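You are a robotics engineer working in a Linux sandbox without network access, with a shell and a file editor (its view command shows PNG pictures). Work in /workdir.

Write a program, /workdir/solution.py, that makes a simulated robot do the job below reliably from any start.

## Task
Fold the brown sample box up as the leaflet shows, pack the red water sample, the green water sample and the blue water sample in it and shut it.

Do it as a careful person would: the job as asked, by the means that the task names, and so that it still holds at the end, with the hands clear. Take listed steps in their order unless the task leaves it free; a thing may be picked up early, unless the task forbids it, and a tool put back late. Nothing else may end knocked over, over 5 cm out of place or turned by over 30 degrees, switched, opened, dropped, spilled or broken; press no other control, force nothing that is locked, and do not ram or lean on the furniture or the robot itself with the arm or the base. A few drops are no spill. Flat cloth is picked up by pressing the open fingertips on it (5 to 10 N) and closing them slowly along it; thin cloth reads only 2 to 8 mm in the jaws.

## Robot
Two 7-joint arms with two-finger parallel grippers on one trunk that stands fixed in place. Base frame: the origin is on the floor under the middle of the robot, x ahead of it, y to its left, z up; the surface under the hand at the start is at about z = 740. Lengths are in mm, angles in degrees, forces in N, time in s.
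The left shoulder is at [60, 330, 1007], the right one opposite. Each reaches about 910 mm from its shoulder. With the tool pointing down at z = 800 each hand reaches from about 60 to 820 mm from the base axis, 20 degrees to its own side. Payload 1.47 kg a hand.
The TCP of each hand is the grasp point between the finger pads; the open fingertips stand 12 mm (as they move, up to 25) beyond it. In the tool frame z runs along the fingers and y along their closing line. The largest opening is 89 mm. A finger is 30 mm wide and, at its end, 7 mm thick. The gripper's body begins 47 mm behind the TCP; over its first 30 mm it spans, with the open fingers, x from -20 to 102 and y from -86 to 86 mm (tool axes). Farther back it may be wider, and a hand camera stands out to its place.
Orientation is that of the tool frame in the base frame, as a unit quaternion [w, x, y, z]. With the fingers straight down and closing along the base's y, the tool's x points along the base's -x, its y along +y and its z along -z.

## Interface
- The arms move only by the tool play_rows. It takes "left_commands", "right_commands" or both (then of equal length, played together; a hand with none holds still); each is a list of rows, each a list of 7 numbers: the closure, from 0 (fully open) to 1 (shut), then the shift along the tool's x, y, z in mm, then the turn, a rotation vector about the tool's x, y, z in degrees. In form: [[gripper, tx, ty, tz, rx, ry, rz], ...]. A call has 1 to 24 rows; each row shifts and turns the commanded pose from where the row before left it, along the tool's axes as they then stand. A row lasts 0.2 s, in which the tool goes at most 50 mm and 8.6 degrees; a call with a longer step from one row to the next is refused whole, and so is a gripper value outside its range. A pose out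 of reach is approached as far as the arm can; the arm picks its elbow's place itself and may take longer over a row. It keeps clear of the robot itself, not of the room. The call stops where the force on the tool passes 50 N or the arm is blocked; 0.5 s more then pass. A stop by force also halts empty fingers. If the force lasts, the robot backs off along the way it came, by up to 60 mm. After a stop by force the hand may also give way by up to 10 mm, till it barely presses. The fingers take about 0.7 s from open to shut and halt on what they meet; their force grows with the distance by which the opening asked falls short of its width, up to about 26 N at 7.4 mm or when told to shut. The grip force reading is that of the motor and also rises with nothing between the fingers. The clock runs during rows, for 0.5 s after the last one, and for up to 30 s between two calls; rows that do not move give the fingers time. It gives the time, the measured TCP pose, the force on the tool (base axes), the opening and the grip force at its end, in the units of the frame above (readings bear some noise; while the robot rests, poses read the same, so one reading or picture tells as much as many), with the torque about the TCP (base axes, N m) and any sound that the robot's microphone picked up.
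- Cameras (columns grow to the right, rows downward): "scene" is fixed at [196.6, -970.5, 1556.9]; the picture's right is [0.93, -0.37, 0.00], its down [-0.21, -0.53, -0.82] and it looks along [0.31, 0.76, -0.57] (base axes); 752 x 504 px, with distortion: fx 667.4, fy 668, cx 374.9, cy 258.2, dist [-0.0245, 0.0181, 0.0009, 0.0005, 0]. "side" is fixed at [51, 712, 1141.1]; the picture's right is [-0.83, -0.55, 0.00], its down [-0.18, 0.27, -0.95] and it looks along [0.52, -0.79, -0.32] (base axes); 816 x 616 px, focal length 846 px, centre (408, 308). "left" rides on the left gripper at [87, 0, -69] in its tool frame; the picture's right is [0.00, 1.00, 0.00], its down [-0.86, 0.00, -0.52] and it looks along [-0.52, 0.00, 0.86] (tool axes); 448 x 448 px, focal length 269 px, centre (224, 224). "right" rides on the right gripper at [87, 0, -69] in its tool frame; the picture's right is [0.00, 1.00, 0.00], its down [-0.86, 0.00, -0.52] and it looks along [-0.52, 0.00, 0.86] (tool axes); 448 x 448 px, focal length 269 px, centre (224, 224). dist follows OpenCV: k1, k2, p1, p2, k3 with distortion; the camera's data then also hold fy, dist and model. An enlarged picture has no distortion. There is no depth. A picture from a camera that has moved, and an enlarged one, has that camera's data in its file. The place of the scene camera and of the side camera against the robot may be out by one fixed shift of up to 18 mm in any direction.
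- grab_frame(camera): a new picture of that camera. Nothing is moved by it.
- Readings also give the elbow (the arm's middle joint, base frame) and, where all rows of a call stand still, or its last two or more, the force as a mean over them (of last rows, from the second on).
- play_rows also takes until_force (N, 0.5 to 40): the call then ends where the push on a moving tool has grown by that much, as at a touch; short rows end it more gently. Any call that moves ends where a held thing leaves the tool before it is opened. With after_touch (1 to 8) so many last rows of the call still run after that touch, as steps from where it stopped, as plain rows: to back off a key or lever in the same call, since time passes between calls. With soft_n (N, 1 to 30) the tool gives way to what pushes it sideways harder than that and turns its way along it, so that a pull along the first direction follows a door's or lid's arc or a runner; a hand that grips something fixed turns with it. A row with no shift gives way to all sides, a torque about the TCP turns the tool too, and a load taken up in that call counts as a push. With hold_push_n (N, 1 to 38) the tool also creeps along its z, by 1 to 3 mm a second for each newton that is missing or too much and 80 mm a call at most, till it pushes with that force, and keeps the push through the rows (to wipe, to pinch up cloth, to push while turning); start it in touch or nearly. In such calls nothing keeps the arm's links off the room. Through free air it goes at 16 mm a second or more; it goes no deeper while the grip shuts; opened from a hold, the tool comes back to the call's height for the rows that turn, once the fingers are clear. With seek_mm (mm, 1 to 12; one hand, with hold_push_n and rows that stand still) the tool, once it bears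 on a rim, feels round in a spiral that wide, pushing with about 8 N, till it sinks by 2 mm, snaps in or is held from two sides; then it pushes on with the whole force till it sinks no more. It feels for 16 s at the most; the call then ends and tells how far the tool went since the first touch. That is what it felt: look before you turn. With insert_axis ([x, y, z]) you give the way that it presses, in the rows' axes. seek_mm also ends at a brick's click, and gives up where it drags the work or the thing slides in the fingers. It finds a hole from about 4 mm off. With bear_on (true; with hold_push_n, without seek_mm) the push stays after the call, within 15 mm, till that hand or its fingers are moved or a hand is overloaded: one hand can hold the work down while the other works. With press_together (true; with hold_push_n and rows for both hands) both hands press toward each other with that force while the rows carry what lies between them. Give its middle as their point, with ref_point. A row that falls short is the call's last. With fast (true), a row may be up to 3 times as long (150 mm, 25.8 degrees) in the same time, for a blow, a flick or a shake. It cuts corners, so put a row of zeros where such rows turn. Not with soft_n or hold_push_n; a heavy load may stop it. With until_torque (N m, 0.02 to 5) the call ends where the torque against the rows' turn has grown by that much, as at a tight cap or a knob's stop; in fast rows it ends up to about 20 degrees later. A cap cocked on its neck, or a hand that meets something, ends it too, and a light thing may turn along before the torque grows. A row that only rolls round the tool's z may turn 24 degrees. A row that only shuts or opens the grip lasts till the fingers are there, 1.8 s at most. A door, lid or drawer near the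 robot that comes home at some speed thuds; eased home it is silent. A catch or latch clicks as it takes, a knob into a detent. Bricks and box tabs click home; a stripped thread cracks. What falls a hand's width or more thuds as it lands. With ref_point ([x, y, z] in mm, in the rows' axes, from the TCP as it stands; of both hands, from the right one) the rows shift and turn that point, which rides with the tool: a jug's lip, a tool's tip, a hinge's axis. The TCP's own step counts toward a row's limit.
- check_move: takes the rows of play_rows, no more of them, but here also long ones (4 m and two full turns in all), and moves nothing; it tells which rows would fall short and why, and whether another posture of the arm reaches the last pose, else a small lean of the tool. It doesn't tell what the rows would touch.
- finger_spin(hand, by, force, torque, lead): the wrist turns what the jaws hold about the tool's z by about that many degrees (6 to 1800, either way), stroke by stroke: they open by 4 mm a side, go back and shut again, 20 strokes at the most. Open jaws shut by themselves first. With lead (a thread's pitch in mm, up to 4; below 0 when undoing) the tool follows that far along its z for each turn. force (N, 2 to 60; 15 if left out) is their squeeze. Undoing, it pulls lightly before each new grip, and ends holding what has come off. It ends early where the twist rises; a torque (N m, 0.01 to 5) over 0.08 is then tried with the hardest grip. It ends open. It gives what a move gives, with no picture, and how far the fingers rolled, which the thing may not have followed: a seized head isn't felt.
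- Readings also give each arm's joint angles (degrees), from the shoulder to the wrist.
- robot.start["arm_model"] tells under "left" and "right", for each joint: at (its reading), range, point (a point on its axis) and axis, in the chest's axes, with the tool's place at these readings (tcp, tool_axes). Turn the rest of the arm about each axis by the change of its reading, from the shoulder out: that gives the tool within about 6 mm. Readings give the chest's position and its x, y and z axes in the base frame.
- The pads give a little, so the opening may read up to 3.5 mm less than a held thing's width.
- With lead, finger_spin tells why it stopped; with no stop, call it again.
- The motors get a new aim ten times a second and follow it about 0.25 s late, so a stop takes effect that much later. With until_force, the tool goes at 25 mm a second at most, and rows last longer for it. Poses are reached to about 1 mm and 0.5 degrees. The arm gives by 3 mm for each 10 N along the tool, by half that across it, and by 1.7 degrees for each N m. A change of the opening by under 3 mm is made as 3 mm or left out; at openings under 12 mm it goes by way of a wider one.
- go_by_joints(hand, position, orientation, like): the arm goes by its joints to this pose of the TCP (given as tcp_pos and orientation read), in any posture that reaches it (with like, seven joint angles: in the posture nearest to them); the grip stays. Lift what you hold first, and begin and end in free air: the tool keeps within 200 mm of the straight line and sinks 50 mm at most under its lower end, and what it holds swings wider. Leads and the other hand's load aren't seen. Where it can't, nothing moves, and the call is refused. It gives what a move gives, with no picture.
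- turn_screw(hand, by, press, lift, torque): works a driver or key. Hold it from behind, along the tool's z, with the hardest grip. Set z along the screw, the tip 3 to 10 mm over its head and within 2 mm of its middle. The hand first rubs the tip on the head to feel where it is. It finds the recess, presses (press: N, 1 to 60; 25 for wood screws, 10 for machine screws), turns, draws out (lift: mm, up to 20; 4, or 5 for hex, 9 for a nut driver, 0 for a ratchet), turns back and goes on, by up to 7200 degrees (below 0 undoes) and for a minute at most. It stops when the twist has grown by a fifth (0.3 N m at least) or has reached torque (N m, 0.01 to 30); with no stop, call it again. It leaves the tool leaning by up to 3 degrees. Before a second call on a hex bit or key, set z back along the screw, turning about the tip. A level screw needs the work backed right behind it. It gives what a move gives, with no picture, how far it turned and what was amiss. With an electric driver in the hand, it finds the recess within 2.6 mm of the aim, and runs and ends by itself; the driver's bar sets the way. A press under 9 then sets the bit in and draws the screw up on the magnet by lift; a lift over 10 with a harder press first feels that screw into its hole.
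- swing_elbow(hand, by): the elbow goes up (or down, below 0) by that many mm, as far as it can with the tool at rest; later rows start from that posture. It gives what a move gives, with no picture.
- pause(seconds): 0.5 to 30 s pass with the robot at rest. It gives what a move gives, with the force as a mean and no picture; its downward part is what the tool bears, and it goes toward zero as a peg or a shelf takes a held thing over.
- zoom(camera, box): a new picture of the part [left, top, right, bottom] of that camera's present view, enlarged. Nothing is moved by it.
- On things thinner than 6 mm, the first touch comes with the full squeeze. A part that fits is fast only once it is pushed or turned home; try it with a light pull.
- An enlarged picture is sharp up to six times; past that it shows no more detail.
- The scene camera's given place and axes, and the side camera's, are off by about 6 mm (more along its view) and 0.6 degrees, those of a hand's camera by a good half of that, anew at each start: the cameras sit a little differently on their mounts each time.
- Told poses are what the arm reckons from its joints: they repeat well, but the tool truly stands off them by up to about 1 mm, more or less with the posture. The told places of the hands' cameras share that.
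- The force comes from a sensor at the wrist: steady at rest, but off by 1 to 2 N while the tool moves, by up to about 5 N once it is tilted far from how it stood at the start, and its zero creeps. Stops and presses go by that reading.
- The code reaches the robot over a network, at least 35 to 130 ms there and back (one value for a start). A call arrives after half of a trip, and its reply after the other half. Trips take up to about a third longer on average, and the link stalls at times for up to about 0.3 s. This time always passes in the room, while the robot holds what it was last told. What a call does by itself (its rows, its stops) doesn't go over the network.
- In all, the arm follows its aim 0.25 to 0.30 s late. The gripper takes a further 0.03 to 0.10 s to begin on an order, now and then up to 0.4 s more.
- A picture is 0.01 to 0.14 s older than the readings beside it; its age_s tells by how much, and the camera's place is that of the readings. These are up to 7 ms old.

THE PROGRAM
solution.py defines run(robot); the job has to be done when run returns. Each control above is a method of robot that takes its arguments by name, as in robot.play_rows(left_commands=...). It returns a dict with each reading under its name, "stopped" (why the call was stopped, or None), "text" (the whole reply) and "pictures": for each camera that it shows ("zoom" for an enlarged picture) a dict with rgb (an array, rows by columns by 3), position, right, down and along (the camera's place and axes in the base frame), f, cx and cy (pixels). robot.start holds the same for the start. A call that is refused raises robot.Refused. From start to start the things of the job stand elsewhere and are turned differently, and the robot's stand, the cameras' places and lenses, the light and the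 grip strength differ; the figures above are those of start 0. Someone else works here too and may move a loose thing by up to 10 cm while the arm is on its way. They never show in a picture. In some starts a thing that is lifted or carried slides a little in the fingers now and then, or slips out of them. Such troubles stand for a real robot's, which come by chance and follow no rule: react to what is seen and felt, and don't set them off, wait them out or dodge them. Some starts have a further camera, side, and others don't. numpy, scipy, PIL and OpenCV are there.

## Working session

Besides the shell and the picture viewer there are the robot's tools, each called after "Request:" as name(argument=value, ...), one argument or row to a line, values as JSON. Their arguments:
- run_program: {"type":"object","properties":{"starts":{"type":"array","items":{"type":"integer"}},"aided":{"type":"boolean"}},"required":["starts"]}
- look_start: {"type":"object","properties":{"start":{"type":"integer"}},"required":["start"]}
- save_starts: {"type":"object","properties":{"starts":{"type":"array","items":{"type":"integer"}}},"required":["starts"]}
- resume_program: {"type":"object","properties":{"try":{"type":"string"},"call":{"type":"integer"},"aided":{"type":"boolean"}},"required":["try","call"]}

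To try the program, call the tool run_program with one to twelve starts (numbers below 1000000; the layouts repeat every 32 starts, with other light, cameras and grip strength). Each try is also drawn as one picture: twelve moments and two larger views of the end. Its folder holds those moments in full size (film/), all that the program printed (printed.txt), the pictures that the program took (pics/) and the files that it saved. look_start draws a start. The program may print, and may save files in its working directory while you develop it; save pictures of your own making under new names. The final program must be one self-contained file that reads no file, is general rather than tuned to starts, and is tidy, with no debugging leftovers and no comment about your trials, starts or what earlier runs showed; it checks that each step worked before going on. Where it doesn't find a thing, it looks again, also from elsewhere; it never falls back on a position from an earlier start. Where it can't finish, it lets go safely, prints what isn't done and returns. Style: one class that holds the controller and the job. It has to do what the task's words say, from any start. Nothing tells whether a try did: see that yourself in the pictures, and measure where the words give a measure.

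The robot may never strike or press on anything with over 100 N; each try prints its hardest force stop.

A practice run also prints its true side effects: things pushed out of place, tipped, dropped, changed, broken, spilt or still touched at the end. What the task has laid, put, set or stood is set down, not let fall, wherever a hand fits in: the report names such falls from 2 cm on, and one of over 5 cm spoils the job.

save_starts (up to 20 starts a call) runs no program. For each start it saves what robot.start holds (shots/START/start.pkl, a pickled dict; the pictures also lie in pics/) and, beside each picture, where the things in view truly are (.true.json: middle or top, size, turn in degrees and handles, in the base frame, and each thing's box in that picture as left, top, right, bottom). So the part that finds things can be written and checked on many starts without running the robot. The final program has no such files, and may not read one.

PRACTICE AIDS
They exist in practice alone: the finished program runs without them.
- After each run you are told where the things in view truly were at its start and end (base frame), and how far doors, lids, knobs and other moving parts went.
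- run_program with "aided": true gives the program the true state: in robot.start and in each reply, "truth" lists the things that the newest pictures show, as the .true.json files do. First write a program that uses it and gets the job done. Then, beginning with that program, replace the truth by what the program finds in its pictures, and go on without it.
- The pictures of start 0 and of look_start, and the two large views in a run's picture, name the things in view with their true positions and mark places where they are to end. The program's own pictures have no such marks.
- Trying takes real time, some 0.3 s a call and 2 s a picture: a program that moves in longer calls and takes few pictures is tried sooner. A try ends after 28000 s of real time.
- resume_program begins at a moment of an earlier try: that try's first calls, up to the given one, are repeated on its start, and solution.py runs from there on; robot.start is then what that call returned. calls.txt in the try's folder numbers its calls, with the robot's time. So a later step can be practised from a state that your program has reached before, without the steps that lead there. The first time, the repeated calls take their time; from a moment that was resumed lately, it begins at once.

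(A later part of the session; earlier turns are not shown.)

Request:
run_program(
  starts=[1024,1027,1031,1034,1036,1037,1038,1039,1040,1041],
)

```text
start 1024: the program ran to its end; ended at 743 s after 428 calls; force stops 0; side effects: none; picture: runs/062_start1024/film.png
truly, at the start (base frame, mm): brown sample box middle [572.0, -10.0, 741.0], turned 75.0 degrees; red water sample middle [366.0, -174.0, 754.0], turned -80.0 degrees; brown sample box inside top [570.0, -9.0, 743.0], turned 75.0 degrees; green water sample middle [629.0, -211.0, 754.0], turned 148.0 degrees; blue water sample middle [462.0, 234.0, 754.0], turned 169.0 degrees; brown sample box left front ear middle [632.0, -133.0, 741.0], turned to -0.0 degrees (shut 90.0, open 0.0); brown sample box right lid wing middle [428.0, 126.0, 741.0], turned to 0.0 degrees (shut 90.0, open 0.0); brown sample box left side middle [545.0, -109.0, 741.0], turned to 0.0 degrees (shut 90.0, open 0.0); brown sample box right back ear middle [514.0, 113.0, 741.0], turned to 0.0 degrees (shut 90.0, open 0.0); brown sample box lid middle [407.0, 35.0, 741.0], turned to -0.0 degrees (shut 90.0, open 0.0); brown sample box lid flap middle [331.0, 56.0, 741.0], turned to 0.0 degrees (shut 90.0, open 0.0); brown sample box back wall middle [487.0, 13.0, 741.0], turned to -0.0 degrees (shut 90.0, open 0.0); brown sample box left back ear middle [461.0, -86.0, 741.0], turned to 0.0 degrees (shut 90.0, open 0.0); brown sample box right side middle [599.0, 90.0, 741.0], turned to 0.0 degrees (shut 90.0, open 0.0); brown sample box front wall middle [657.0, -33.0, 741.0], turned to -0.0 degrees (shut 90.0, open 0.0); brown sample box wall top middle [681.0, -39.0, 741.0], turned to -0.0 degrees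 (shut 90.0, open 0.0)
truly, at the end (base frame, mm): brown sample box middle [485.0, -33.0, 741.0], turned 30.0 degrees; red water sample middle [444.0, -50.0, 757.0], turned 120.0 degrees; brown sample box inside top [484.0, -32.0, 743.0], turned 30.0 degrees; green water sample middle [481.0, -30.0, 757.0], turned 121.0 degrees; blue water sample middle [522.0, -5.0, 757.0], turned 120.0 degrees; brown sample box left front ear middle [470.0, -115.0, 763.0], turned to 89.6 degrees (shut 90.0, open 0.0); brown sample box left side middle [415.0, -74.0, 763.0], turned to 90.2 degrees (shut 90.0, open 0.0); brown sample box left lid wing middle [417.0, -67.0, 765.0], turned to 92.9 degrees (shut 90.0, open 0.0); brown sample box wall top middle [517.0, -88.0, 785.0], turned to 77.5 degrees (shut 90.0, open 0.0)
truly, parts that move: brown sample box left front ear turns from 90 (shut) to 0 (open) degrees: -0 at the start, -62.4 to 162.2 on the way, 89.6 at the end; brown sample box right lid wing turns from 90 (shut) to 0 (open) degrees: 0 at the start, 0 to 160.3 on the way, 90.1 at the end; brown sample box left side turns from 90 (shut) to 0 (open) degrees: 0 at the start, 0 to 155.6 on the way, 90.2 at the end; brown sample box right back ear turns from 90 (shut) to 0 (open) degrees: 0 at the start, -24.5 to 159.7 on the way, 89.8 at the end; brown sample box lid turns from 90 (shut) to 0 (open) degrees: -0 at the start, -0.3 to 95.5 on the way, 95.5 at the end; brown sample box lid flap turns from 90 (shut) to 0 (open) degrees: 0 at the start, 0 to 104.9 on the way, 84.1 at the end; brown sample box back wall turns from 90 (shut) to 0 (open) degrees: -0 at the start, -0.6 to 90.6 on the way, 87.3 at the end; brown sample box left back ear turns from 90 (shut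) to 0 (open) degrees: 0 at the start, -62.3 to 159.3 on the way, 89.4 at the end
The box is folded, packed and shut.

start 1027: the program ran to its end; ended at 763 s after 435 calls; force stops 0; side effects: none; picture: runs/062_start1027/film.png
truly, at the start (base frame, mm): brown sample box middle [411.0, -29.0, 741.0], turned -90.0 degrees; red water sample middle [525.0, -215.0, 754.0], turned 37.0 degrees; brown sample box inside top [412.0, -29.0, 743.0], turned -90.0 degrees; green water sample middle [722.0, -172.0, 754.0], turned 161.0 degrees; blue water sample middle [650.0, 210.0, 754.0], turned 4.0 degrees; brown sample box left side middle [411.0, 74.0, 741.0], turned to 0.0 degrees (shut 90.0, open 0.0); brown sample box left back ear middle [498.0, 74.0, 741.0], turned to 0.0 degrees (shut 90.0, open 0.0); brown sample box left front ear middle [320.0, 74.0, 741.0], turned to -0.0 degrees (shut 90.0, open 0.0); brown sample box left lid wing middle [585.0, 64.0, 741.0], turned to 0.0 degrees (shut 90.0, open 0.0); brown sample box back wall middle [499.0, -29.0, 741.0], turned to -0.0 degrees (shut 90.0, open 0.0); brown sample box right side middle [411.0, -132.0, 741.0], turned to 0.0 degrees (shut 90.0, open 0.0); brown sample box front wall middle [322.0, -29.0, 741.0], turned to -0.0 degrees (shut 90.0, open 0.0); brown sample box lid middle [582.0, -29.0, 741.0], turned to -0.0 degrees (shut 90.0, open 0.0); brown sample box right front ear middle [320.0, -132.0, 741.0], turned to -0.0 degrees (shut 90.0, open 0.0); brown sample box wall top middle [298.0, -29.0, 741.0], turned to -0.0 degrees (shut 90.0, open 0.0); brown sample box right back ear middle [498.0, -132.0, 741.0], turned to 0.0 degrees (shut 90.0, open 0.0)
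truly, at the end (base frame, mm): brown sample box middle [454.0, -61.0, 741.0], turned -30.0 degrees; red water sample middle [416.0, -31.0, 757.0], turned 60.0 degrees; brown sample box inside top [454.0, -59.0, 743.0], turned -30.0 degrees; green water sample middle [455.0, -55.0, 757.0], turned 59.0 degrees; blue water sample middle [494.0, -78.0, 757.0], turned 60.0 degrees; brown sample box wall top middle [422.0, -116.0, 785.0], turned to 77.3 degrees (shut 90.0, open 0.0); brown sample box front wall middle [420.0, -119.0, 763.0], turned to 89.5 degrees (shut 90.0, open 0.0); brown sample box right front ear middle [469.0, -143.0, 763.0], turned to 89.6 degrees (shut 90.0, open 0.0); brown sample box inner wall middle [423.0, -112.0, 765.0], turned to 101.5 degrees (shut 90.0, open 0.0); brown sample box lid flap middle [426.0, -109.0, 763.0], turned to 84.6 degrees (shut 90.0, open 0.0); brown sample box left front ear middle [375.0, -88.0, 763.0], turned to 89.6 degrees (shut 90.0, open 0.0); brown sample box lid middle [457.0, -55.0, 782.0], turned to 94.9 degrees (shut 90.0, open 0.0)
truly, parts that move: brown sample box left side turns from 90 (shut) to 0 (open) degrees: 0 at the start, 0 to 156.8 on the way, 90.6 at the end; brown sample box left back ear turns from 90 (shut) to 0 (open) degrees: 0 at the start, -66.4 to 162.2 on the way, 89.4 at the end; brown sample box left front ear turns from 90 (shut) to 0 (open) degrees: -0 at the start, -66.5 to 163.5 on the way, 89.6 at the end; brown sample box left lid wing turns from 90 (shut) to 0 (open) degrees: 0 at the start, -0.1 to 157.5 on the way, 92.7 at the end; brown sample box back wall turns from 90 (shut) to 0 (open) degrees: -0 at the start, -0.7 to 90.6 on the way, 87.2 at the end; brown sample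 box right side turns from 90 (shut) to 0 (open) degrees: 0 at the start, 0 to 147 on the way, 89.5 at the end; brown sample box front wall turns from 90 (shut) to 0 (open) degrees: -0 at the start, -0.1 to 91 on the way, 89.5 at the end; brown sample box lid turns from 90 (shut) to 0 (open) degrees: -0 at the start, -0.4 to 94.9 on the way, 94.9 at the end
The box is folded, packed and shut.

start 1031: the program ran to its end; ended at 859 s after 456 calls; force stops 0; side effects: none; picture: runs/062_start1031/film.png
truly, at the start (base frame, mm): brown sample box middle [523.0, -67.0, 741.0], turned -142.0 degrees; red water sample middle [402.0, -214.0, 754.0], turned -57.0 degrees; brown sample box inside top [524.0, -69.0, 743.0], turned -142.0 degrees; green water sample middle [558.0, -336.0, 754.0], turned 154.0 degrees; blue water sample middle [753.0, 150.0, 754.0], turned 128.0 degrees; brown sample box inner wall middle [438.0, 41.0, 741.0], turned to 0.0 degrees (shut 90.0, open 0.0); brown sample box wall top middle [453.0, 21.0, 741.0], turned to -0.0 degrees (shut 90.0, open 0.0); brown sample box front wall middle [468.0, 2.0, 741.0], turned to -0.0 degrees (shut 90.0, open 0.0); brown sample box left front ear middle [548.0, 67.0, 741.0], turned to -0.0 degrees (shut 90.0, open 0.0); brown sample box right front ear middle [386.0, -60.0, 741.0], turned to -0.0 degrees (shut 90.0, open 0.0); brown sample box left side middle [604.0, -4.0, 741.0], turned to 0.0 degrees (shut 90.0, open 0.0); brown sample box right side middle [442.0, -131.0, 741.0], turned to 0.0 degrees (shut 90.0, open 0.0); brown sample box back wall middle [578.0, -137.0, 741.0], turned to -0.0 degrees (shut 90.0, open 0.0); brown sample box right back ear middle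 [496.0, -200.0, 741.0], turned to 0.0 degrees (shut 90.0, open 0.0); brown sample box right lid wing middle [558.0, -262.0, 741.0], turned to 0.0 degrees (shut 90.0, open 0.0); brown sample box left back ear middle [658.0, -73.0, 741.0], turned to 0.0 degrees (shut 90.0, open 0.0)
truly, at the end (base frame, mm): brown sample box middle [409.0, -93.0, 741.0], turned -120.0 degrees; red water sample middle [435.0, -56.0, 757.0], turned -29.0 degrees; brown sample box inside top [410.0, -93.0, 743.0], turned -120.0 degrees; green water sample middle [414.0, -94.0, 757.0], turned -29.0 degrees; blue water sample middle [388.0, -134.0, 757.0], turned 150.0 degrees; brown sample box right side middle [369.0, -163.0, 763.0], turned to 91.2 degrees (shut 90.0, open 0.0); brown sample box right lid wing middle [376.0, -161.0, 766.0], turned to 94.9 degrees (shut 90.0, open 0.0); brown sample box right back ear middle [436.0, -173.0, 762.0], turned to 89.4 degrees (shut 90.0, open 0.0); brown sample box right front ear middle [327.0, -108.0, 762.0], turned to 89.6 degrees (shut 90.0, open 0.0); brown sample box lid middle [415.0, -96.0, 782.0], turned to 94.8 degrees (shut 90.0, open 0.0); brown sample box back wall middle [468.0, -126.0, 763.0], turned to 87.2 degrees (shut 90.0, open 0.0); brown sample box wall top middle [354.0, -61.0, 784.0], turned to 90.9 degrees (shut 90.0, open 0.0); brown sample box lid flap middle [361.0, -65.0, 763.0], turned to 84.7 degrees (shut 90.0, open 0.0); brown sample box inner wall middle [357.0, -63.0, 763.0], turned to 88.2 degrees (shut 90.0, open 0.0); brown sample box front wall middle [351.0, -59.0, 763.0], turned to 89.3 degrees (shut 90.0, open 0.0)
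truly, parts that move: brown sample box inner wall turns from 90 (shut) to 0 (open) degrees: 0 at the start, 0 to 144.9 on the way, 88.2 at the end; brown sample box wall top turns from 90 (shut) to 0 (open) degrees: -0 at the start, -0 to 93.8 on the way, 90.9 at the end; brown sample box front wall turns from 90 (shut) to 0 (open) degrees: -0 at the start, -0.1 to 90.8 on the way, 89.3 at the end; brown sample box left front ear turns from 90 (shut) to 0 (open) degrees: -0 at the start, -27.9 to 162.2 on the way, 89.6 at the end; brown sample box right front ear turns from 90 (shut) to 0 (open) degrees: -0 at the start, -66.9 to 164.6 on the way, 89.6 at the end; brown sample box left side turns from 90 (shut) to 0 (open) degrees: 0 at the start, 0 to 146.5 on the way, 90.6 at the end; brown sample box right side turns from 90 (shut) to 0 (open) degrees: 0 at the start, 0 to 157 on the way, 91.2 at the end; brown sample box back wall turns from 90 (shut) to 0 (open) degrees: -0 at the start, -0.4 to 90.6 on the way, 87.2 at the end
The box is folded, packed and shut.

start 1034: the program ran to its end; ended at 801 s after 452 calls; force stops 0; side effects: none; picture: runs/062_start1034/film.png
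truly, at the start (base frame, mm): brown sample box middle [628.0, -108.0, 741.0], turned 37.0 degrees; red water sample middle [353.0, -118.0, 754.0], turned -3.0 degrees; brown sample box inside top [627.0, -107.0, 743.0], turned 37.0 degrees; green water sample middle [470.0, -232.0, 754.0], turned -81.0 degrees; blue water sample middle [793.0, 43.0, 754.0], turned 132.0 degrees; brown sample box lid flap middle [479.0, 92.0, 741.0], turned to 0.0 degrees (shut 90.0, open 0.0); brown sample box lid middle [526.0, 29.0, 741.0], turned to -0.0 degrees (shut 90.0, open 0.0); brown sample box left lid wing middle [450.0, -24.0, 741.0], turned to 0.0 degrees (shut 90.0, open 0.0); brown sample box right lid wing middle [599.0, 87.0, 741.0], turned to 0.0 degrees (shut 90.0, open 0.0); brown sample box back wall middle [575.0, -37.0, 741.0], turned to -0.0 degrees (shut 90.0, open 0.0); brown sample box left back ear middle [493.0, -99.0, 741.0], turned to 0.0 degrees (shut 90.0, open 0.0); brown sample box right back ear middle [658.0, 23.0, 741.0], turned to 0.0 degrees (shut 90.0, open 0.0); brown sample box left side middle [545.0, -170.0, 741.0], turned to 0.0 degrees (shut 90.0, open 0.0); brown sample box right side middle [711.0, -47.0, 741.0], turned to 0.0 degrees (shut 90.0, open 0.0); brown sample box left front ear middle [599.0, -242.0, 741.0], turned to -0.0 degrees (shut 90.0, open 0.0); brown sample box front wall middle [681.0, -179.0, 741.0], turned to -0.0 degrees (shut 90.0, open 0.0)
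truly, at the end (base frame, mm): brown sample box middle [593.0, -28.0, 741.0], turned 150.0 degrees; red water sample middle [632.0, -56.0, 757.0], turned -120.0 degrees; brown sample box inside top [592.0, -29.0, 743.0], turned 150.0 degrees; green water sample middle [589.0, -34.0, 757.0], turned 60.0 degrees; blue water sample middle [552.0, -9.0, 757.0], turned -120.0 degrees
truly, parts that move: brown sample box lid flap turns from 90 (shut) to 0 (open) degrees: 0 at the start, -0.1 to 106.9 on the way, 84.7 at the end; brown sample box lid turns from 90 (shut) to 0 (open) degrees: -0 at the start, -0.5 to 94.8 on the way, 94.8 at the end; brown sample box left lid wing turns from 90 (shut) to 0 (open) degrees: 0 at the start, 0 to 161.8 on the way, 90.6 at the end; brown sample box right lid wing turns from 90 (shut) to 0 (open) degrees: 0 at the start, 0 to 158.2 on the way, 93.3 at the end; brown sample box back wall turns from 90 (shut) to 0 (open) degrees: -0 at the start, -0.9 to 90.6 on the way, 87.2 at the end; brown sample box left back ear turns from 90 (shut) to 0 (open) degrees: 0 at the start, -49.5 to 158.9 on the way, 89.4 at the end; brown sample box right back ear turns from 90 (shut) to 0 (open) degrees: 0 at the start, -61.2 to 158.2 on the way, 89.4 at the end; brown sample box left side turns from 90 (shut) to 0 (open) degrees: 0 at the start, 0 to 151.8 on the way, 90.7 at the end
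The box is folded, packed and shut.

start 1036: the program ran to its end; ended at 762 s after 427 calls; force stops 0; side effects: none; picture: runs/062_start1036/film.png
truly, at the start (base frame, mm): brown sample box middle [543.0, 27.0, 741.0], turned -161.0 degrees; red water sample middle [411.0, -145.0, 754.0], turned -16.0 degrees; brown sample box inside top [543.0, 26.0, 743.0], turned -161.0 degrees; green water sample middle [459.0, -259.0, 754.0], turned 128.0 degrees; blue water sample middle [768.0, 43.0, 754.0], turned -104.0 degrees; brown sample box right lid wing middle [512.0, -167.0, 741.0], turned to 0.0 degrees (shut 90.0, open 0.0); brown sample box right back ear middle [474.0, -89.0, 741.0], turned to 0.0 degrees (shut 90.0, open 0.0); brown sample box inner wall middle [497.0, 157.0, 741.0], turned to 0.0 degrees (shut 90.0, open 0.0); brown sample box wall top middle [505.0, 134.0, 741.0], turned to -0.0 degrees (shut 90.0, open 0.0); brown sample box right front ear middle [416.0, 79.0, 741.0], turned to -0.0 degrees (shut 90.0, open 0.0); brown sample box lid middle [599.0, -134.0, 741.0], turned to -0.0 degrees (shut 90.0, open 0.0); brown sample box lid flap middle [625.0, -208.0, 741.0], turned to 0.0 degrees (shut 90.0, open 0.0); brown sample box front wall middle [514.0, 111.0, 741.0], turned to -0.0 degrees (shut 90.0, open 0.0); brown sample box back wall middle [572.0, -56.0, 741.0], turned to -0.0 degrees (shut 90.0, open 0.0); brown sample box right side middle [445.0, -7.0, 741.0], turned to 0.0 degrees (shut 90.0, open 0.0); brown sample box left front ear middle [610.0, 147.0, 741.0], turned to -0.0 degrees (shut 90.0, open 0.0)
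truly, at the end (base frame, mm): brown sample box middle [552.0, 69.0, 741.0], turned 150.0 degrees; red water sample middle [590.0, 43.0, 757.0], turned -118.0 degrees; brown sample box inside top [551.0, 68.0, 743.0], turned 150.0 degrees; green water sample middle [550.0, 65.0, 757.0], turned -120.0 degrees; blue water sample middle [509.0, 89.0, 757.0], turned -119.0 degrees; brown sample box right side middle [481.0, 109.0, 763.0], turned to 90.5 degrees (shut 90.0, open 0.0); brown sample box right front ear middle [536.0, 151.0, 763.0], turned to 89.6 degrees (shut 90.0, open 0.0); brown sample box right lid wing middle [483.0, 102.0, 765.0], turned to 92.8 degrees (shut 90.0, open 0.0)
truly, parts that move: brown sample box right lid wing turns from 90 (shut) to 0 (open) degrees: 0 at the start, 0 to 157.7 on the way, 92.8 at the end; brown sample box right back ear turns from 90 (shut) to 0 (open) degrees: 0 at the start, -54.5 to 160.3 on the way, 89.4 at the end; brown sample box inner wall turns from 90 (shut) to 0 (open) degrees: 0 at the start, 0 to 148.6 on the way, 95.4 at the end; brown sample box wall top turns from 90 (shut) to 0 (open) degrees: -0 at the start, -0 to 86.8 on the way, 83.7 at the end; brown sample box right front ear turns from 90 (shut) to 0 (open) degrees: -0 at the start, -54.5 to 161.5 on the way, 89.6 at the end; brown sample box lid turns from 90 (shut) to 0 (open) degrees: -0 at the start, -0.5 to 95.8 on the way, 95.8 at the end; brown sample box lid flap turns from 90 (shut) to 0 (open) degrees: 0 at the start, -0.1 to 103.5 on the way, 83.6 at the end; brown sample box front wall turns from 90 (shut) to 0 (open) degrees: -0 at the start, -0.2 to 90.9 on the way, 89.4 at the end
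The box is folded, packed and shut.

start 1037: the program ran to its end; ended at 809 s after 437 calls; force stops 0; side effects: none; picture: runs/062_start1037/film.png
truly, at the start (base frame, mm): brown sample box middle [519.0, -51.0, 741.0], turned -146.0 degrees; red water sample middle [371.0, -173.0, 754.0], turned -65.0 degrees; brown sample box inside top [520.0, -52.0, 743.0], turned -146.0 degrees; green water sample middle [306.0, -104.0, 754.0], turned 60.0 degrees; blue water sample middle [696.0, 22.0, 754.0], turned 1.0 degrees; brown sample box right lid wing middle [540.0, -247.0, 741.0], turned to 0.0 degrees (shut 90.0, open 0.0); brown sample box inner wall middle [442.0, 63.0, 741.0], turned to -0.0 degrees (shut 90.0, open 0.0); brown sample box wall top middle [456.0, 43.0, 741.0], turned to -0.0 degrees (shut 90.0, open 0.0); brown sample box front wall middle [470.0, 22.0, 741.0], turned to -0.0 degrees (shut 90.0, open 0.0); brown sample box lid middle [615.0, -193.0, 741.0], turned to -0.0 degrees (shut 90.0, open 0.0); brown sample box right back ear middle [483.0, -181.0, 741.0], turned to 0.0 degrees (shut 90.0, open 0.0); brown sample box left front ear middle [554.0, 82.0, 741.0], turned to -0.0 degrees (shut 90.0, open 0.0); brown sample box lid flap middle [659.0, -258.0, 741.0], turned to 0.0 degrees (shut 90.0, open 0.0); brown sample box back wall middle [569.0, -124.0, 741.0], turned to -0.0 degrees (shut 90.0, open 0.0); brown sample box right front ear middle [383.0, -34.0, 741.0], turned to -0.0 degrees (shut 90.0, open 0.0); brown sample box left side middle [605.0, 7.0, 741.0], turned to 0.0 degrees (shut 90.0, open 0.0)
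truly, at the end (base frame, mm): brown sample box middle [408.0, -148.0, 741.0], turned -120.0 degrees; red water sample middle [435.0, -109.0, 757.0], turned -30.0 degrees; brown sample box inside top [409.0, -148.0, 743.0], turned -120.0 degrees; green water sample middle [411.0, -145.0, 757.0], turned -29.0 degrees; blue water sample middle [389.0, -188.0, 757.0], turned -31.0 degrees; brown sample box right side middle [366.0, -218.0, 763.0], turned to 90.8 degrees (shut 90.0, open 0.0); brown sample box right lid wing middle [374.0, -215.0, 766.0], turned to 94.3 degrees (shut 90.0, open 0.0); brown sample box right back ear middle [433.0, -229.0, 763.0], turned to 89.4 degrees (shut 90.0, open 0.0); brown sample box right front ear middle [325.0, -162.0, 763.0], turned to 89.6 degrees (shut 90.0, open 0.0); brown sample box lid middle [414.0, -151.0, 782.0], turned to 95.3 degrees (shut 90.0, open 0.0); brown sample box wall top middle [353.0, -115.0, 785.0], turned to 85.5 degrees (shut 90.0, open 0.0); brown sample box back wall middle [466.0, -182.0, 763.0], turned to 87.3 degrees (shut 90.0, open 0.0); brown sample box inner wall middle [356.0, -117.0, 764.0], turned to 93.5 degrees (shut 90.0, open 0.0); brown sample box lid flap middle [360.0, -120.0, 762.0], turned to 84.2 degrees (shut 90.0, open 0.0); brown sample box front wall middle [350.0, -114.0, 763.0], turned to 89.3 degrees (shut 90.0, open 0.0); brown sample box left back ear middle [491.0, -131.0, 763.0], turned to 89.4 degrees (shut 90.0, open 0.0)
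truly, parts that move: brown sample box right lid wing turns from 90 (shut) to 0 (open) degrees: 0 at the start, 0 to 159.9 on the way, 94.3 at the end; brown sample box inner wall turns from 90 (shut) to 0 (open) degrees: -0 at the start, -0 to 143.1 on the way, 93.5 at the end; brown sample box wall top turns from 90 (shut) to 0 (open) degrees: -0 at the start, -0 to 88.1 on the way, 85.5 at the end; brown sample box front wall turns from 90 (shut) to 0 (open) degrees: -0 at the start, -0.1 to 90.7 on the way, 89.3 at the end; brown sample box lid turns from 90 (shut) to 0 (open) degrees: -0 at the start, -0.4 to 95.3 on the way, 95.3 at the end; brown sample box right back ear turns from 90 (shut) to 0 (open) degrees: 0 at the start, -68.4 to 158 on the way, 89.4 at the end; brown sample box left front ear turns from 90 (shut) to 0 (open) degrees: -0 at the start, -27.9 to 160.9 on the way, 89.6 at the end; brown sample box lid flap turns from 90 (shut) to 0 (open) degrees: 0 at the start, 0 to 106 on the way, 84.2 at the end
The box is folded, packed and shut.

start 1038: the program ran to its end; ended at 880 s after 491 calls; force stops 0; side effects: none; picture: runs/062_start1038/film.png
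truly, at the start (base frame, mm): brown sample box middle [572.0, 9.0, 741.0], turned -131.0 degrees; red water sample middle [447.0, -160.0, 754.0], turned -77.0 degrees; brown sample box inside top [573.0, 7.0, 743.0], turned -131.0 degrees; green water sample middle [583.0, -257.0, 754.0], turned 167.0 degrees; blue water sample middle [669.0, 179.0, 754.0], turned 86.0 degrees; brown sample box right lid wing middle [641.0, -176.0, 741.0], turned to 0.0 degrees (shut 90.0, open 0.0); brown sample box right back ear middle [570.0, -127.0, 741.0], turned to 0.0 degrees (shut 90.0, open 0.0); brown sample box lid middle [700.0, -104.0, 741.0], turned to -0.0 degrees (shut 90.0, open 0.0); brown sample box lid flap middle [760.0, -156.0, 741.0], turned to 0.0 degrees (shut 90.0, open 0.0); brown sample box right side middle [504.0, -69.0, 741.0], turned to 0.0 degrees (shut 90.0, open 0.0); brown sample box back wall middle [638.0, -50.0, 741.0], turned to -0.0 degrees (shut 90.0, open 0.0); brown sample box inner wall middle [468.0, 99.0, 741.0], turned to -0.0 degrees (shut 90.0, open 0.0); brown sample box wall top middle [486.0, 83.0, 741.0], turned to -0.0 degrees (shut 90.0, open 0.0); brown sample box left lid wing middle [764.0, -36.0, 741.0], turned to 0.0 degrees (shut 90.0, open 0.0); box leaflet middle [914.0, -310.0, 873.0], turned -151.0 degrees; brown sample box front wall middle [505.0, 67.0, 741.0], turned to -0.0 degrees (shut 90.0, open 0.0)
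truly, at the end (base frame, mm): brown sample box middle [629.0, 10.0, 741.0], turned 149.0 degrees; red water sample middle [666.0, -17.0, 757.0], turned -121.0 degrees; brown sample box inside top [628.0, 8.0, 743.0], turned 149.0 degrees; green water sample middle [630.0, 5.0, 757.0], turned 60.0 degrees; blue water sample middle [588.0, 30.0, 757.0], turned -121.0 degrees
truly, parts that move: brown sample box right lid wing turns from 90 (shut) to 0 (open) degrees: 0 at the start, 0 to 160.4 on the way, 89.5 at the end; brown sample box right back ear turns from 90 (shut) to 0 (open) degrees: 0 at the start, -57.1 to 158.4 on the way, 89.4 at the end; brown sample box lid turns from 90 (shut) to 0 (open) degrees: -0 at the start, -0.5 to 95.3 on the way, 95.3 at the end; brown sample box lid flap turns from 90 (shut) to 0 (open) degrees: 0 at the start, 0 to 103.6 on the way, 84.1 at the end; brown sample box right side turns from 90 (shut) to 0 (open) degrees: 0 at the start, 0 to 154 on the way, 90.4 at the end; brown sample box back wall turns from 90 (shut) to 0 (open) degrees: -0 at the start, -0.8 to 90.6 on the way, 87.2 at the end; brown sample box inner wall turns from 90 (shut) to 0 (open) degrees: -0 at the start, -0 to 143.6 on the way, 94.5 at the end; brown sample box wall top turns from 90 (shut) to 0 (open) degrees: -0 at the start, -0 to 87.9 on the way, 84.6 at the end
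The box is folded, packed and shut.

start 1039: the program ran to its end; ended at 804 s after 428 calls; force stops 0; side effects: none; picture: runs/062_start1039/film.png
truly, at the start (base frame, mm): brown sample box middle [498.0, -52.0, 741.0], turned -89.0 degrees; red water sample middle [441.0, -239.0, 754.0], turned -17.0 degrees; brown sample box inside top [500.0, -52.0, 743.0], turned -89.0 degrees; green water sample middle [597.0, -241.0, 754.0], turned 60.0 degrees; blue water sample middle [617.0, 221.0, 754.0], turned -66.0 degrees; brown sample box left front ear middle [407.0, 50.0, 741.0], turned to -0.0 degrees (shut 90.0, open 0.0); brown sample box left side middle [497.0, 51.0, 741.0], turned to 0.0 degrees (shut 90.0, open 0.0); brown sample box right side middle [499.0, -155.0, 741.0], turned to 0.0 degrees (shut 90.0, open 0.0); brown sample box right front ear middle [409.0, -156.0, 741.0], turned to -0.0 degrees (shut 90.0, open 0.0); brown sample box left back ear middle [585.0, 52.0, 741.0], turned to 0.0 degrees (shut 90.0, open 0.0); brown sample box right back ear middle [587.0, -154.0, 741.0], turned to 0.0 degrees (shut 90.0, open 0.0); brown sample box front wall middle [410.0, -53.0, 741.0], turned to -0.0 degrees (shut 90.0, open 0.0); brown sample box wall top middle [385.0, -53.0, 741.0], turned to -0.0 degrees (shut 90.0, open 0.0); brown sample box inner wall middle [361.0, -53.0, 741.0], turned to -0.0 degrees (shut 90.0, open 0.0); brown sample box right lid wing middle [673.0, -143.0, 741.0], turned to 0.0 degrees (shut 90.0, open 0.0); brown sample box back wall middle [587.0, -51.0, 741.0], turned to -0.0 degrees (shut 90.0, open 0.0)
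truly, at the end (base frame, mm): brown sample box middle [502.0, -119.0, 741.0], turned 1.0 degrees; red water sample middle [455.0, -118.0, 757.0], turned 92.0 degrees; brown sample box inside top [502.0, -118.0, 743.0], turned 1.0 degrees; green water sample middle [502.0, -115.0, 757.0], turned 92.0 degrees; blue water sample middle [547.0, -116.0, 757.0], turned 91.0 degrees; brown sample box left front ear middle [449.0, -183.0, 763.0], turned to 89.6 degrees (shut 90.0, open 0.0); brown sample box wall top middle [503.0, -183.0, 784.0], turned to 90.9 degrees (shut 90.0, open 0.0); brown sample box front wall middle [503.0, -186.0, 763.0], turned to 89.3 degrees (shut 90.0, open 0.0); brown sample box inner wall middle [503.0, -179.0, 763.0], turned to 88.5 degrees (shut 90.0, open 0.0); brown sample box left side middle [421.0, -120.0, 763.0], turned to 90.6 degrees (shut 90.0, open 0.0); brown sample box lid flap middle [503.0, -175.0, 761.0], turned to 83.5 degrees (shut 90.0, open 0.0); brown sample box left lid wing middle [425.0, -115.0, 765.0], turned to 89.8 degrees (shut 90.0, open 0.0); brown sample box right front ear middle [557.0, -182.0, 763.0], turned to 89.5 degrees (shut 90.0, open 0.0); brown sample box lid middle [502.0, -112.0, 781.0], turned to 95.6 degrees (shut 90.0, open 0.0)
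truly, parts that move: brown sample box left front ear turns from 90 (shut) to 0 (open) degrees: -0 at the start, -58.7 to 164.3 on the way, 89.6 at the end; brown sample box left side turns from 90 (shut) to 0 (open) degrees: 0 at the start, 0 to 154.4 on the way, 90.6 at the end; brown sample box right side turns from 90 (shut) to 0 (open) degrees: 0 at the start, 0 to 148 on the way, 89.7 at the end; brown sample box right front ear turns from 90 (shut) to 0 (open) degrees: -0 at the start, -34.2 to 161.2 on the way, 89.5 at the end; brown sample box left back ear turns from 90 (shut) to 0 (open) degrees: 0 at the start, -58.7 to 162.8 on the way, 89.4 at the end; brown sample box right back ear turns from 90 (shut) to 0 (open) degrees: 0 at the start, -34.1 to 157.3 on the way, 89.3 at the end; brown sample box front wall turns from 90 (shut) to 0 (open) degrees: -0 at the start, -0.1 to 92.1 on the way, 89.3 at the end; brown sample box wall top turns from 90 (shut) to 0 (open) degrees: -0 at the start, -0 to 94.3 on the way, 90.9 at the end
The box is folded, packed and shut.

start 1040: the program ran to its end; ended at 712 s after 391 calls; force stops 0; side effects: none; picture: runs/062_start1040/film.png
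truly, at the start (base frame, mm): brown sample box middle [426.0, 36.0, 741.0], turned -78.0 degrees; red water sample middle [373.0, -172.0, 754.0], turned 147.0 degrees; brown sample box inside top [428.0, 36.0, 743.0], turned -78.0 degrees; green water sample middle [590.0, -173.0, 754.0], turned 108.0 degrees; blue water sample middle [371.0, 242.0, 754.0], turned -145.0 degrees; brown sample box left back ear middle [491.0, 154.0, 741.0], turned to 0.0 degrees (shut 90.0, open 0.0); brown sample box left side middle [405.0, 137.0, 741.0], turned to 0.0 degrees (shut 90.0, open 0.0); brown sample box left lid wing middle [578.0, 162.0, 741.0], turned to 0.0 degrees (shut 90.0, open 0.0); brown sample box right side middle [448.0, -65.0, 741.0], turned to 0.0 degrees (shut 90.0, open 0.0); brown sample box right front ear middle [359.0, -84.0, 741.0], turned to -0.0 degrees (shut 90.0, open 0.0); brown sample box right back ear middle [533.0, -47.0, 741.0], turned to 0.0 degrees (shut 90.0, open 0.0); brown sample box back wall middle [513.0, 54.0, 741.0], turned to -0.0 degrees (shut 90.0, open 0.0); brown sample box left front ear middle [317.0, 118.0, 741.0], turned to -0.0 degrees (shut 90.0, open 0.0); brown sample box lid middle [594.0, 71.0, 741.0], turned to -0.0 degrees (shut 90.0, open 0.0); brown sample box front wall middle [340.0, 17.0, 741.0], turned to -0.0 degrees (shut 90.0, open 0.0); brown sample box wall top middle [316.0, 12.0, 741.0], turned to -0.0 degrees (shut 90.0, open 0.0)
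truly, at the end (base frame, mm): brown sample box middle [395.0, 25.0, 741.0], turned -60.0 degrees; red water sample middle [373.0, 64.0, 757.0], turned -150.0 degrees; brown sample box inside top [396.0, 25.0, 743.0], turned -60.0 degrees; green water sample middle [396.0, 29.0, 757.0], turned -151.0 degrees; blue water sample middle [424.0, -12.0, 757.0], turned 31.0 degrees; brown sample box left side middle [354.0, 95.0, 763.0], turned to 90.9 degrees (shut 90.0, open 0.0); brown sample box left lid wing middle [361.0, 93.0, 766.0], turned to 93.9 degrees (shut 90.0, open 0.0); brown sample box left back ear middle [421.0, 106.0, 763.0], turned to 89.4 degrees (shut 90.0, open 0.0); brown sample box right front ear middle [367.0, -54.0, 763.0], turned to 89.6 degrees (shut 90.0, open 0.0); brown sample box left front ear middle [313.0, 39.0, 763.0], turned to 89.6 degrees (shut 90.0, open 0.0)
truly, parts that move: brown sample box left back ear turns from 90 (shut) to 0 (open) degrees: 0 at the start, -66.3 to 156.1 on the way, 89.4 at the end; brown sample box left side turns from 90 (shut) to 0 (open) degrees: 0 at the start, 0 to 156.8 on the way, 90.9 at the end; brown sample box left lid wing turns from 90 (shut) to 0 (open) degrees: 0 at the start, 0 to 159.3 on the way, 93.9 at the end; brown sample box right side turns from 90 (shut) to 0 (open) degrees: 0 at the start, 0 to 156.3 on the way, 90.9 at the end; brown sample box right front ear turns from 90 (shut) to 0 (open) degrees: -0 at the start, -64.9 to 164.4 on the way, 89.6 at the end; brown sample box right back ear turns from 90 (shut) to 0 (open) degrees: 0 at the start, -64.8 to 158.6 on the way, 89.4 at the end; brown sample box back wall turns from 90 (shut) to 0 (open) degrees: -0 at the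 start, -0.4 to 90.6 on the way, 87.2 at the end; brown sample box left front ear turns from 90 (shut) to 0 (open) degrees: -0 at the start, -66.3 to 163.2 on the way, 89.6 at the end
The box is folded, packed and shut.

start 1041: the program ran to its end; ended at 743 s after 425 calls; force stops 0; side effects: none; picture: runs/062_start1041/film.png
truly, at the start (base frame, mm): brown sample box middle [472.0, -42.0, 741.0], turned 98.0 degrees; red water sample middle [362.0, -226.0, 754.0], turned 26.0 degrees; brown sample box inside top [471.0, -43.0, 743.0], turned 98.0 degrees; green water sample middle [562.0, -225.0, 754.0], turned -136.0 degrees; blue water sample middle [439.0, 196.0, 754.0], turned 120.0 degrees; brown sample box right side middle [458.0, 60.0, 741.0], turned to 0.0 degrees (shut 90.0, open 0.0); brown sample box right back ear middle [371.0, 47.0, 741.0], turned to 0.0 degrees (shut 90.0, open 0.0); brown sample box right front ear middle [547.0, 72.0, 741.0], turned to -0.0 degrees (shut 90.0, open 0.0); brown sample box left back ear middle [400.0, -157.0, 741.0], turned to 0.0 degrees (shut 90.0, open 0.0); brown sample box left side middle [487.0, -144.0, 741.0], turned to 0.0 degrees (shut 90.0, open 0.0); brown sample box left lid wing middle [313.0, -159.0, 741.0], turned to 0.0 degrees (shut 90.0, open 0.0); brown sample box right lid wing middle [287.0, 25.0, 741.0], turned to 0.0 degrees (shut 90.0, open 0.0); brown sample box back wall middle [385.0, -55.0, 741.0], turned to -0.0 degrees (shut 90.0, open 0.0); brown sample box front wall middle [560.0, -30.0, 741.0], turned to -0.0 degrees (shut 90.0, open 0.0); brown sample box wall top middle [584.0, -26.0, 741.0], turned to -0.0 degrees (shut 90.0, open 0.0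); brown sample box left front ear middle [576.0, -132.0, 741.0], turned to -0.0 degrees (shut 90.0, open 0.0)
truly, at the end (base frame, mm): brown sample box middle [486.0, -29.0, 741.0], turned 150.0 degrees; red water sample middle [525.0, -54.0, 757.0], turned -119.0 degrees; brown sample box inside top [485.0, -30.0, 743.0], turned 150.0 degrees; green water sample middle [489.0, -33.0, 757.0], turned -119.0 degrees; blue water sample middle [446.0, -10.0, 757.0], turned 61.0 degrees; brown sample box back wall middle [452.0, -88.0, 763.0], turned to 87.2 degrees (shut 90.0, open 0.0); brown sample box left back ear middle [504.0, -112.0, 763.0], turned to 89.4 degrees (shut 90.0, open 0.0); brown sample box right back ear middle [405.0, -56.0, 763.0], turned to 89.4 degrees (shut 90.0, open 0.0)
truly, parts that move: brown sample box right side turns from 90 (shut) to 0 (open) degrees: 0 at the start, 0 to 153.8 on the way, 90.8 at the end; brown sample box right back ear turns from 90 (shut) to 0 (open) degrees: 0 at the start, -56.6 to 158.2 on the way, 89.4 at the end; brown sample box right front ear turns from 90 (shut) to 0 (open) degrees: -0 at the start, -56.7 to 162.1 on the way, 89.6 at the end; brown sample box left back ear turns from 90 (shut) to 0 (open) degrees: 0 at the start, -62.1 to 157.9 on the way, 89.4 at the end; brown sample box left side turns from 90 (shut) to 0 (open) degrees: 0 at the start, 0 to 155.5 on the way, 90.8 at the end; brown sample box left lid wing turns from 90 (shut) to 0 (open) degrees: 0 at the start, 0 to 159.6 on the way, 90.4 at the end; brown sample box right lid wing turns from 90 (shut) to 0 (open) degrees: 0 at the start, 0 to 155 on the way, 91.1 at the end; brown sample box back wall turns from 90 (shut)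 to 0 (open) degrees: -0 at the start, -0.6 to 90.6 on the way, 87.2 at the end
The box is folded, packed and shut.
```

```bash
cd /workdir && cp -r src old/src_v8 && for r in runs/062*; do echo "$r: $(grep -E '## (TROUBLE|STOP|LOST|CRASH|SHORT|UNTWIST|SOUND)' $r/log.txt | sed -E 's/^\[([0-9]+) [0-9]+s\] ## /\1 /; s/\[.*//' | cut -c1-70 | tr '\n' ';')"; grep -o "## check[2-9].* at" $r/log.txt | tr '\n' ';'; echo; done
```

```text
runs/062_start1024: 2 UNTWIST ;73 UNTWIST ;88 STOP stopped in row 3 (right hand): the held thing left the tool; t;104 STOP stopped in row 3 (right hand): the held thing left the tool; ;130 STOP stopped in row 3 (left hand): the held thing left the tool; t;145 STOP stopped in row 3 (left hand): the held thing left the tool; t;225 STOP stopped in row 3 (right hand): the held thing left the tool; ;240 SOUND heard: click, click;245 SHORT left hand out of reach, approached as far as the arm can: ro;248 UNTWIST ;250 UNTWIST ;422 UNTWIST ;

runs/062_start1027: 2 UNTWIST ;76 UNTWIST ;91 STOP stopped in row 3 (left hand): the held thing left the tool; th;108 STOP stopped in row 3 (left hand): the held thing left the tool; t;123 STOP stopped in row 3 (left hand): the held thing left the tool; t;150 STOP stopped in row 3 (left hand): the held thing left the tool; t;244 SOUND heard: click, click;249 SHORT left hand out of reach, approached as far as the arm can: ro;252 UNTWIST ;255 UNTWIST ;

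runs/062_start1031: 2 UNTWIST ;62 UNTWIST ;105 STOP stopped in row 3 (right hand): the held thing left the tool; ;121 STOP stopped in row 3 (left hand): the held thing left the tool; t;137 STOP stopped in row 3 (right hand): the held thing left the tool; ;153 STOP stopped in row 3 (left hand): the held thing left the tool; t;249 SOUND heard: click, click;257 UNTWIST ;381 UNTWIST ;450 UNTWIST ;

runs/062_start1034: 2 UNTWIST ;95 UNTWIST ;110 STOP stopped in row 3 (left hand): the held thing left the tool; t;125 STOP stopped in row 3 (right hand): the held thing left the tool; ;140 STOP stopped in row 3 (left hand): the held thing left the tool; t;157 STOP stopped in row 3 (right hand): the held thing left the tool; ;253 SOUND heard: click, click;447 UNTWIST ;

runs/062_start1036: 3 UNTWIST ;59 UNTWIST ;99 STOP stopped in row 3 (left hand): the held thing left the tool; th;114 STOP stopped in row 3 (right hand): the held thing left the tool; ;130 STOP stopped in row 3 (right hand): the held thing left the tool; ;145 STOP stopped in row 3 (right hand): the held thing left the tool; ;245 SOUND heard: click, click;413 STOP stopped in row 4 (right hand): the held thing left the tool; ;421 UNTWIST ;
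## check3 0.36  at;
runs/062_start1037: 2 UNTWIST ;109 STOP stopped in row 3 (right hand): the held thing left the tool; ;124 STOP stopped in row 3 (left hand): the held thing left the tool; t;139 STOP stopped in row 3 (right hand): the held thing left the tool; ;155 STOP stopped in row 3 (left hand): the held thing left the tool; t;245 SOUND heard: click, click;432 UNTWIST ;

runs/062_start1038: 2 UNTWIST ;117 STOP stopped in row 3 (left hand): the held thing left the tool; t;135 STOP stopped in row 3 (right hand): the held thing left the tool; ;151 STOP stopped in row 3 (left hand): the held thing left the tool; t;168 STOP stopped in row 3 (right hand): the held thing left the tool; ;252 STOP stopped in row 3 (left hand): the held thing left the tool; t;272 SOUND heard: click, click;

runs/062_start1039: 2 UNTWIST ;93 STOP stopped in row 3 (left hand): the held thing left the tool; th;108 STOP stopped in row 3 (left hand): the held thing left the tool; t;123 STOP stopped in row 3 (left hand): the held thing left the tool; t;139 STOP stopped in row 3 (left hand): the held thing left the tool; t;231 SOUND heard: click, click;237 UNTWIST ;297 UNTWIST ;340 UNTWIST ;373 UNTWIST ;

runs/062_start1040: 3 UNTWIST ;84 STOP stopped in row 3 (right hand): the held thing left the tool; t;99 STOP stopped in row 3 (left hand): the held thing left the tool; th;114 STOP stopped in row 3 (left hand): the held thing left the tool; t;129 STOP stopped in row 3 (left hand): the held thing left the tool; t;206 STOP stopped in row 3 (right hand): the held thing left the tool; ;217 SOUND heard: click, click;

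runs/062_start1041: 97 STOP stopped in row 3 (left hand): the held thing left the tool; th;112 STOP stopped in row 3 (right hand): the held thing left the tool; ;131 STOP stopped in row 3 (right hand): the held thing left the tool; ;146 STOP stopped in row 3 (right hand): the held thing left the tool; ;171 UNTWIST ;196 UNTWIST ;243 SOUND heard: click, click;248 SHORT right hand out of reach, approached as far as the arm can: r;252 UNTWIST ;256 UNTWIST ;421 UNTWIST ;
```

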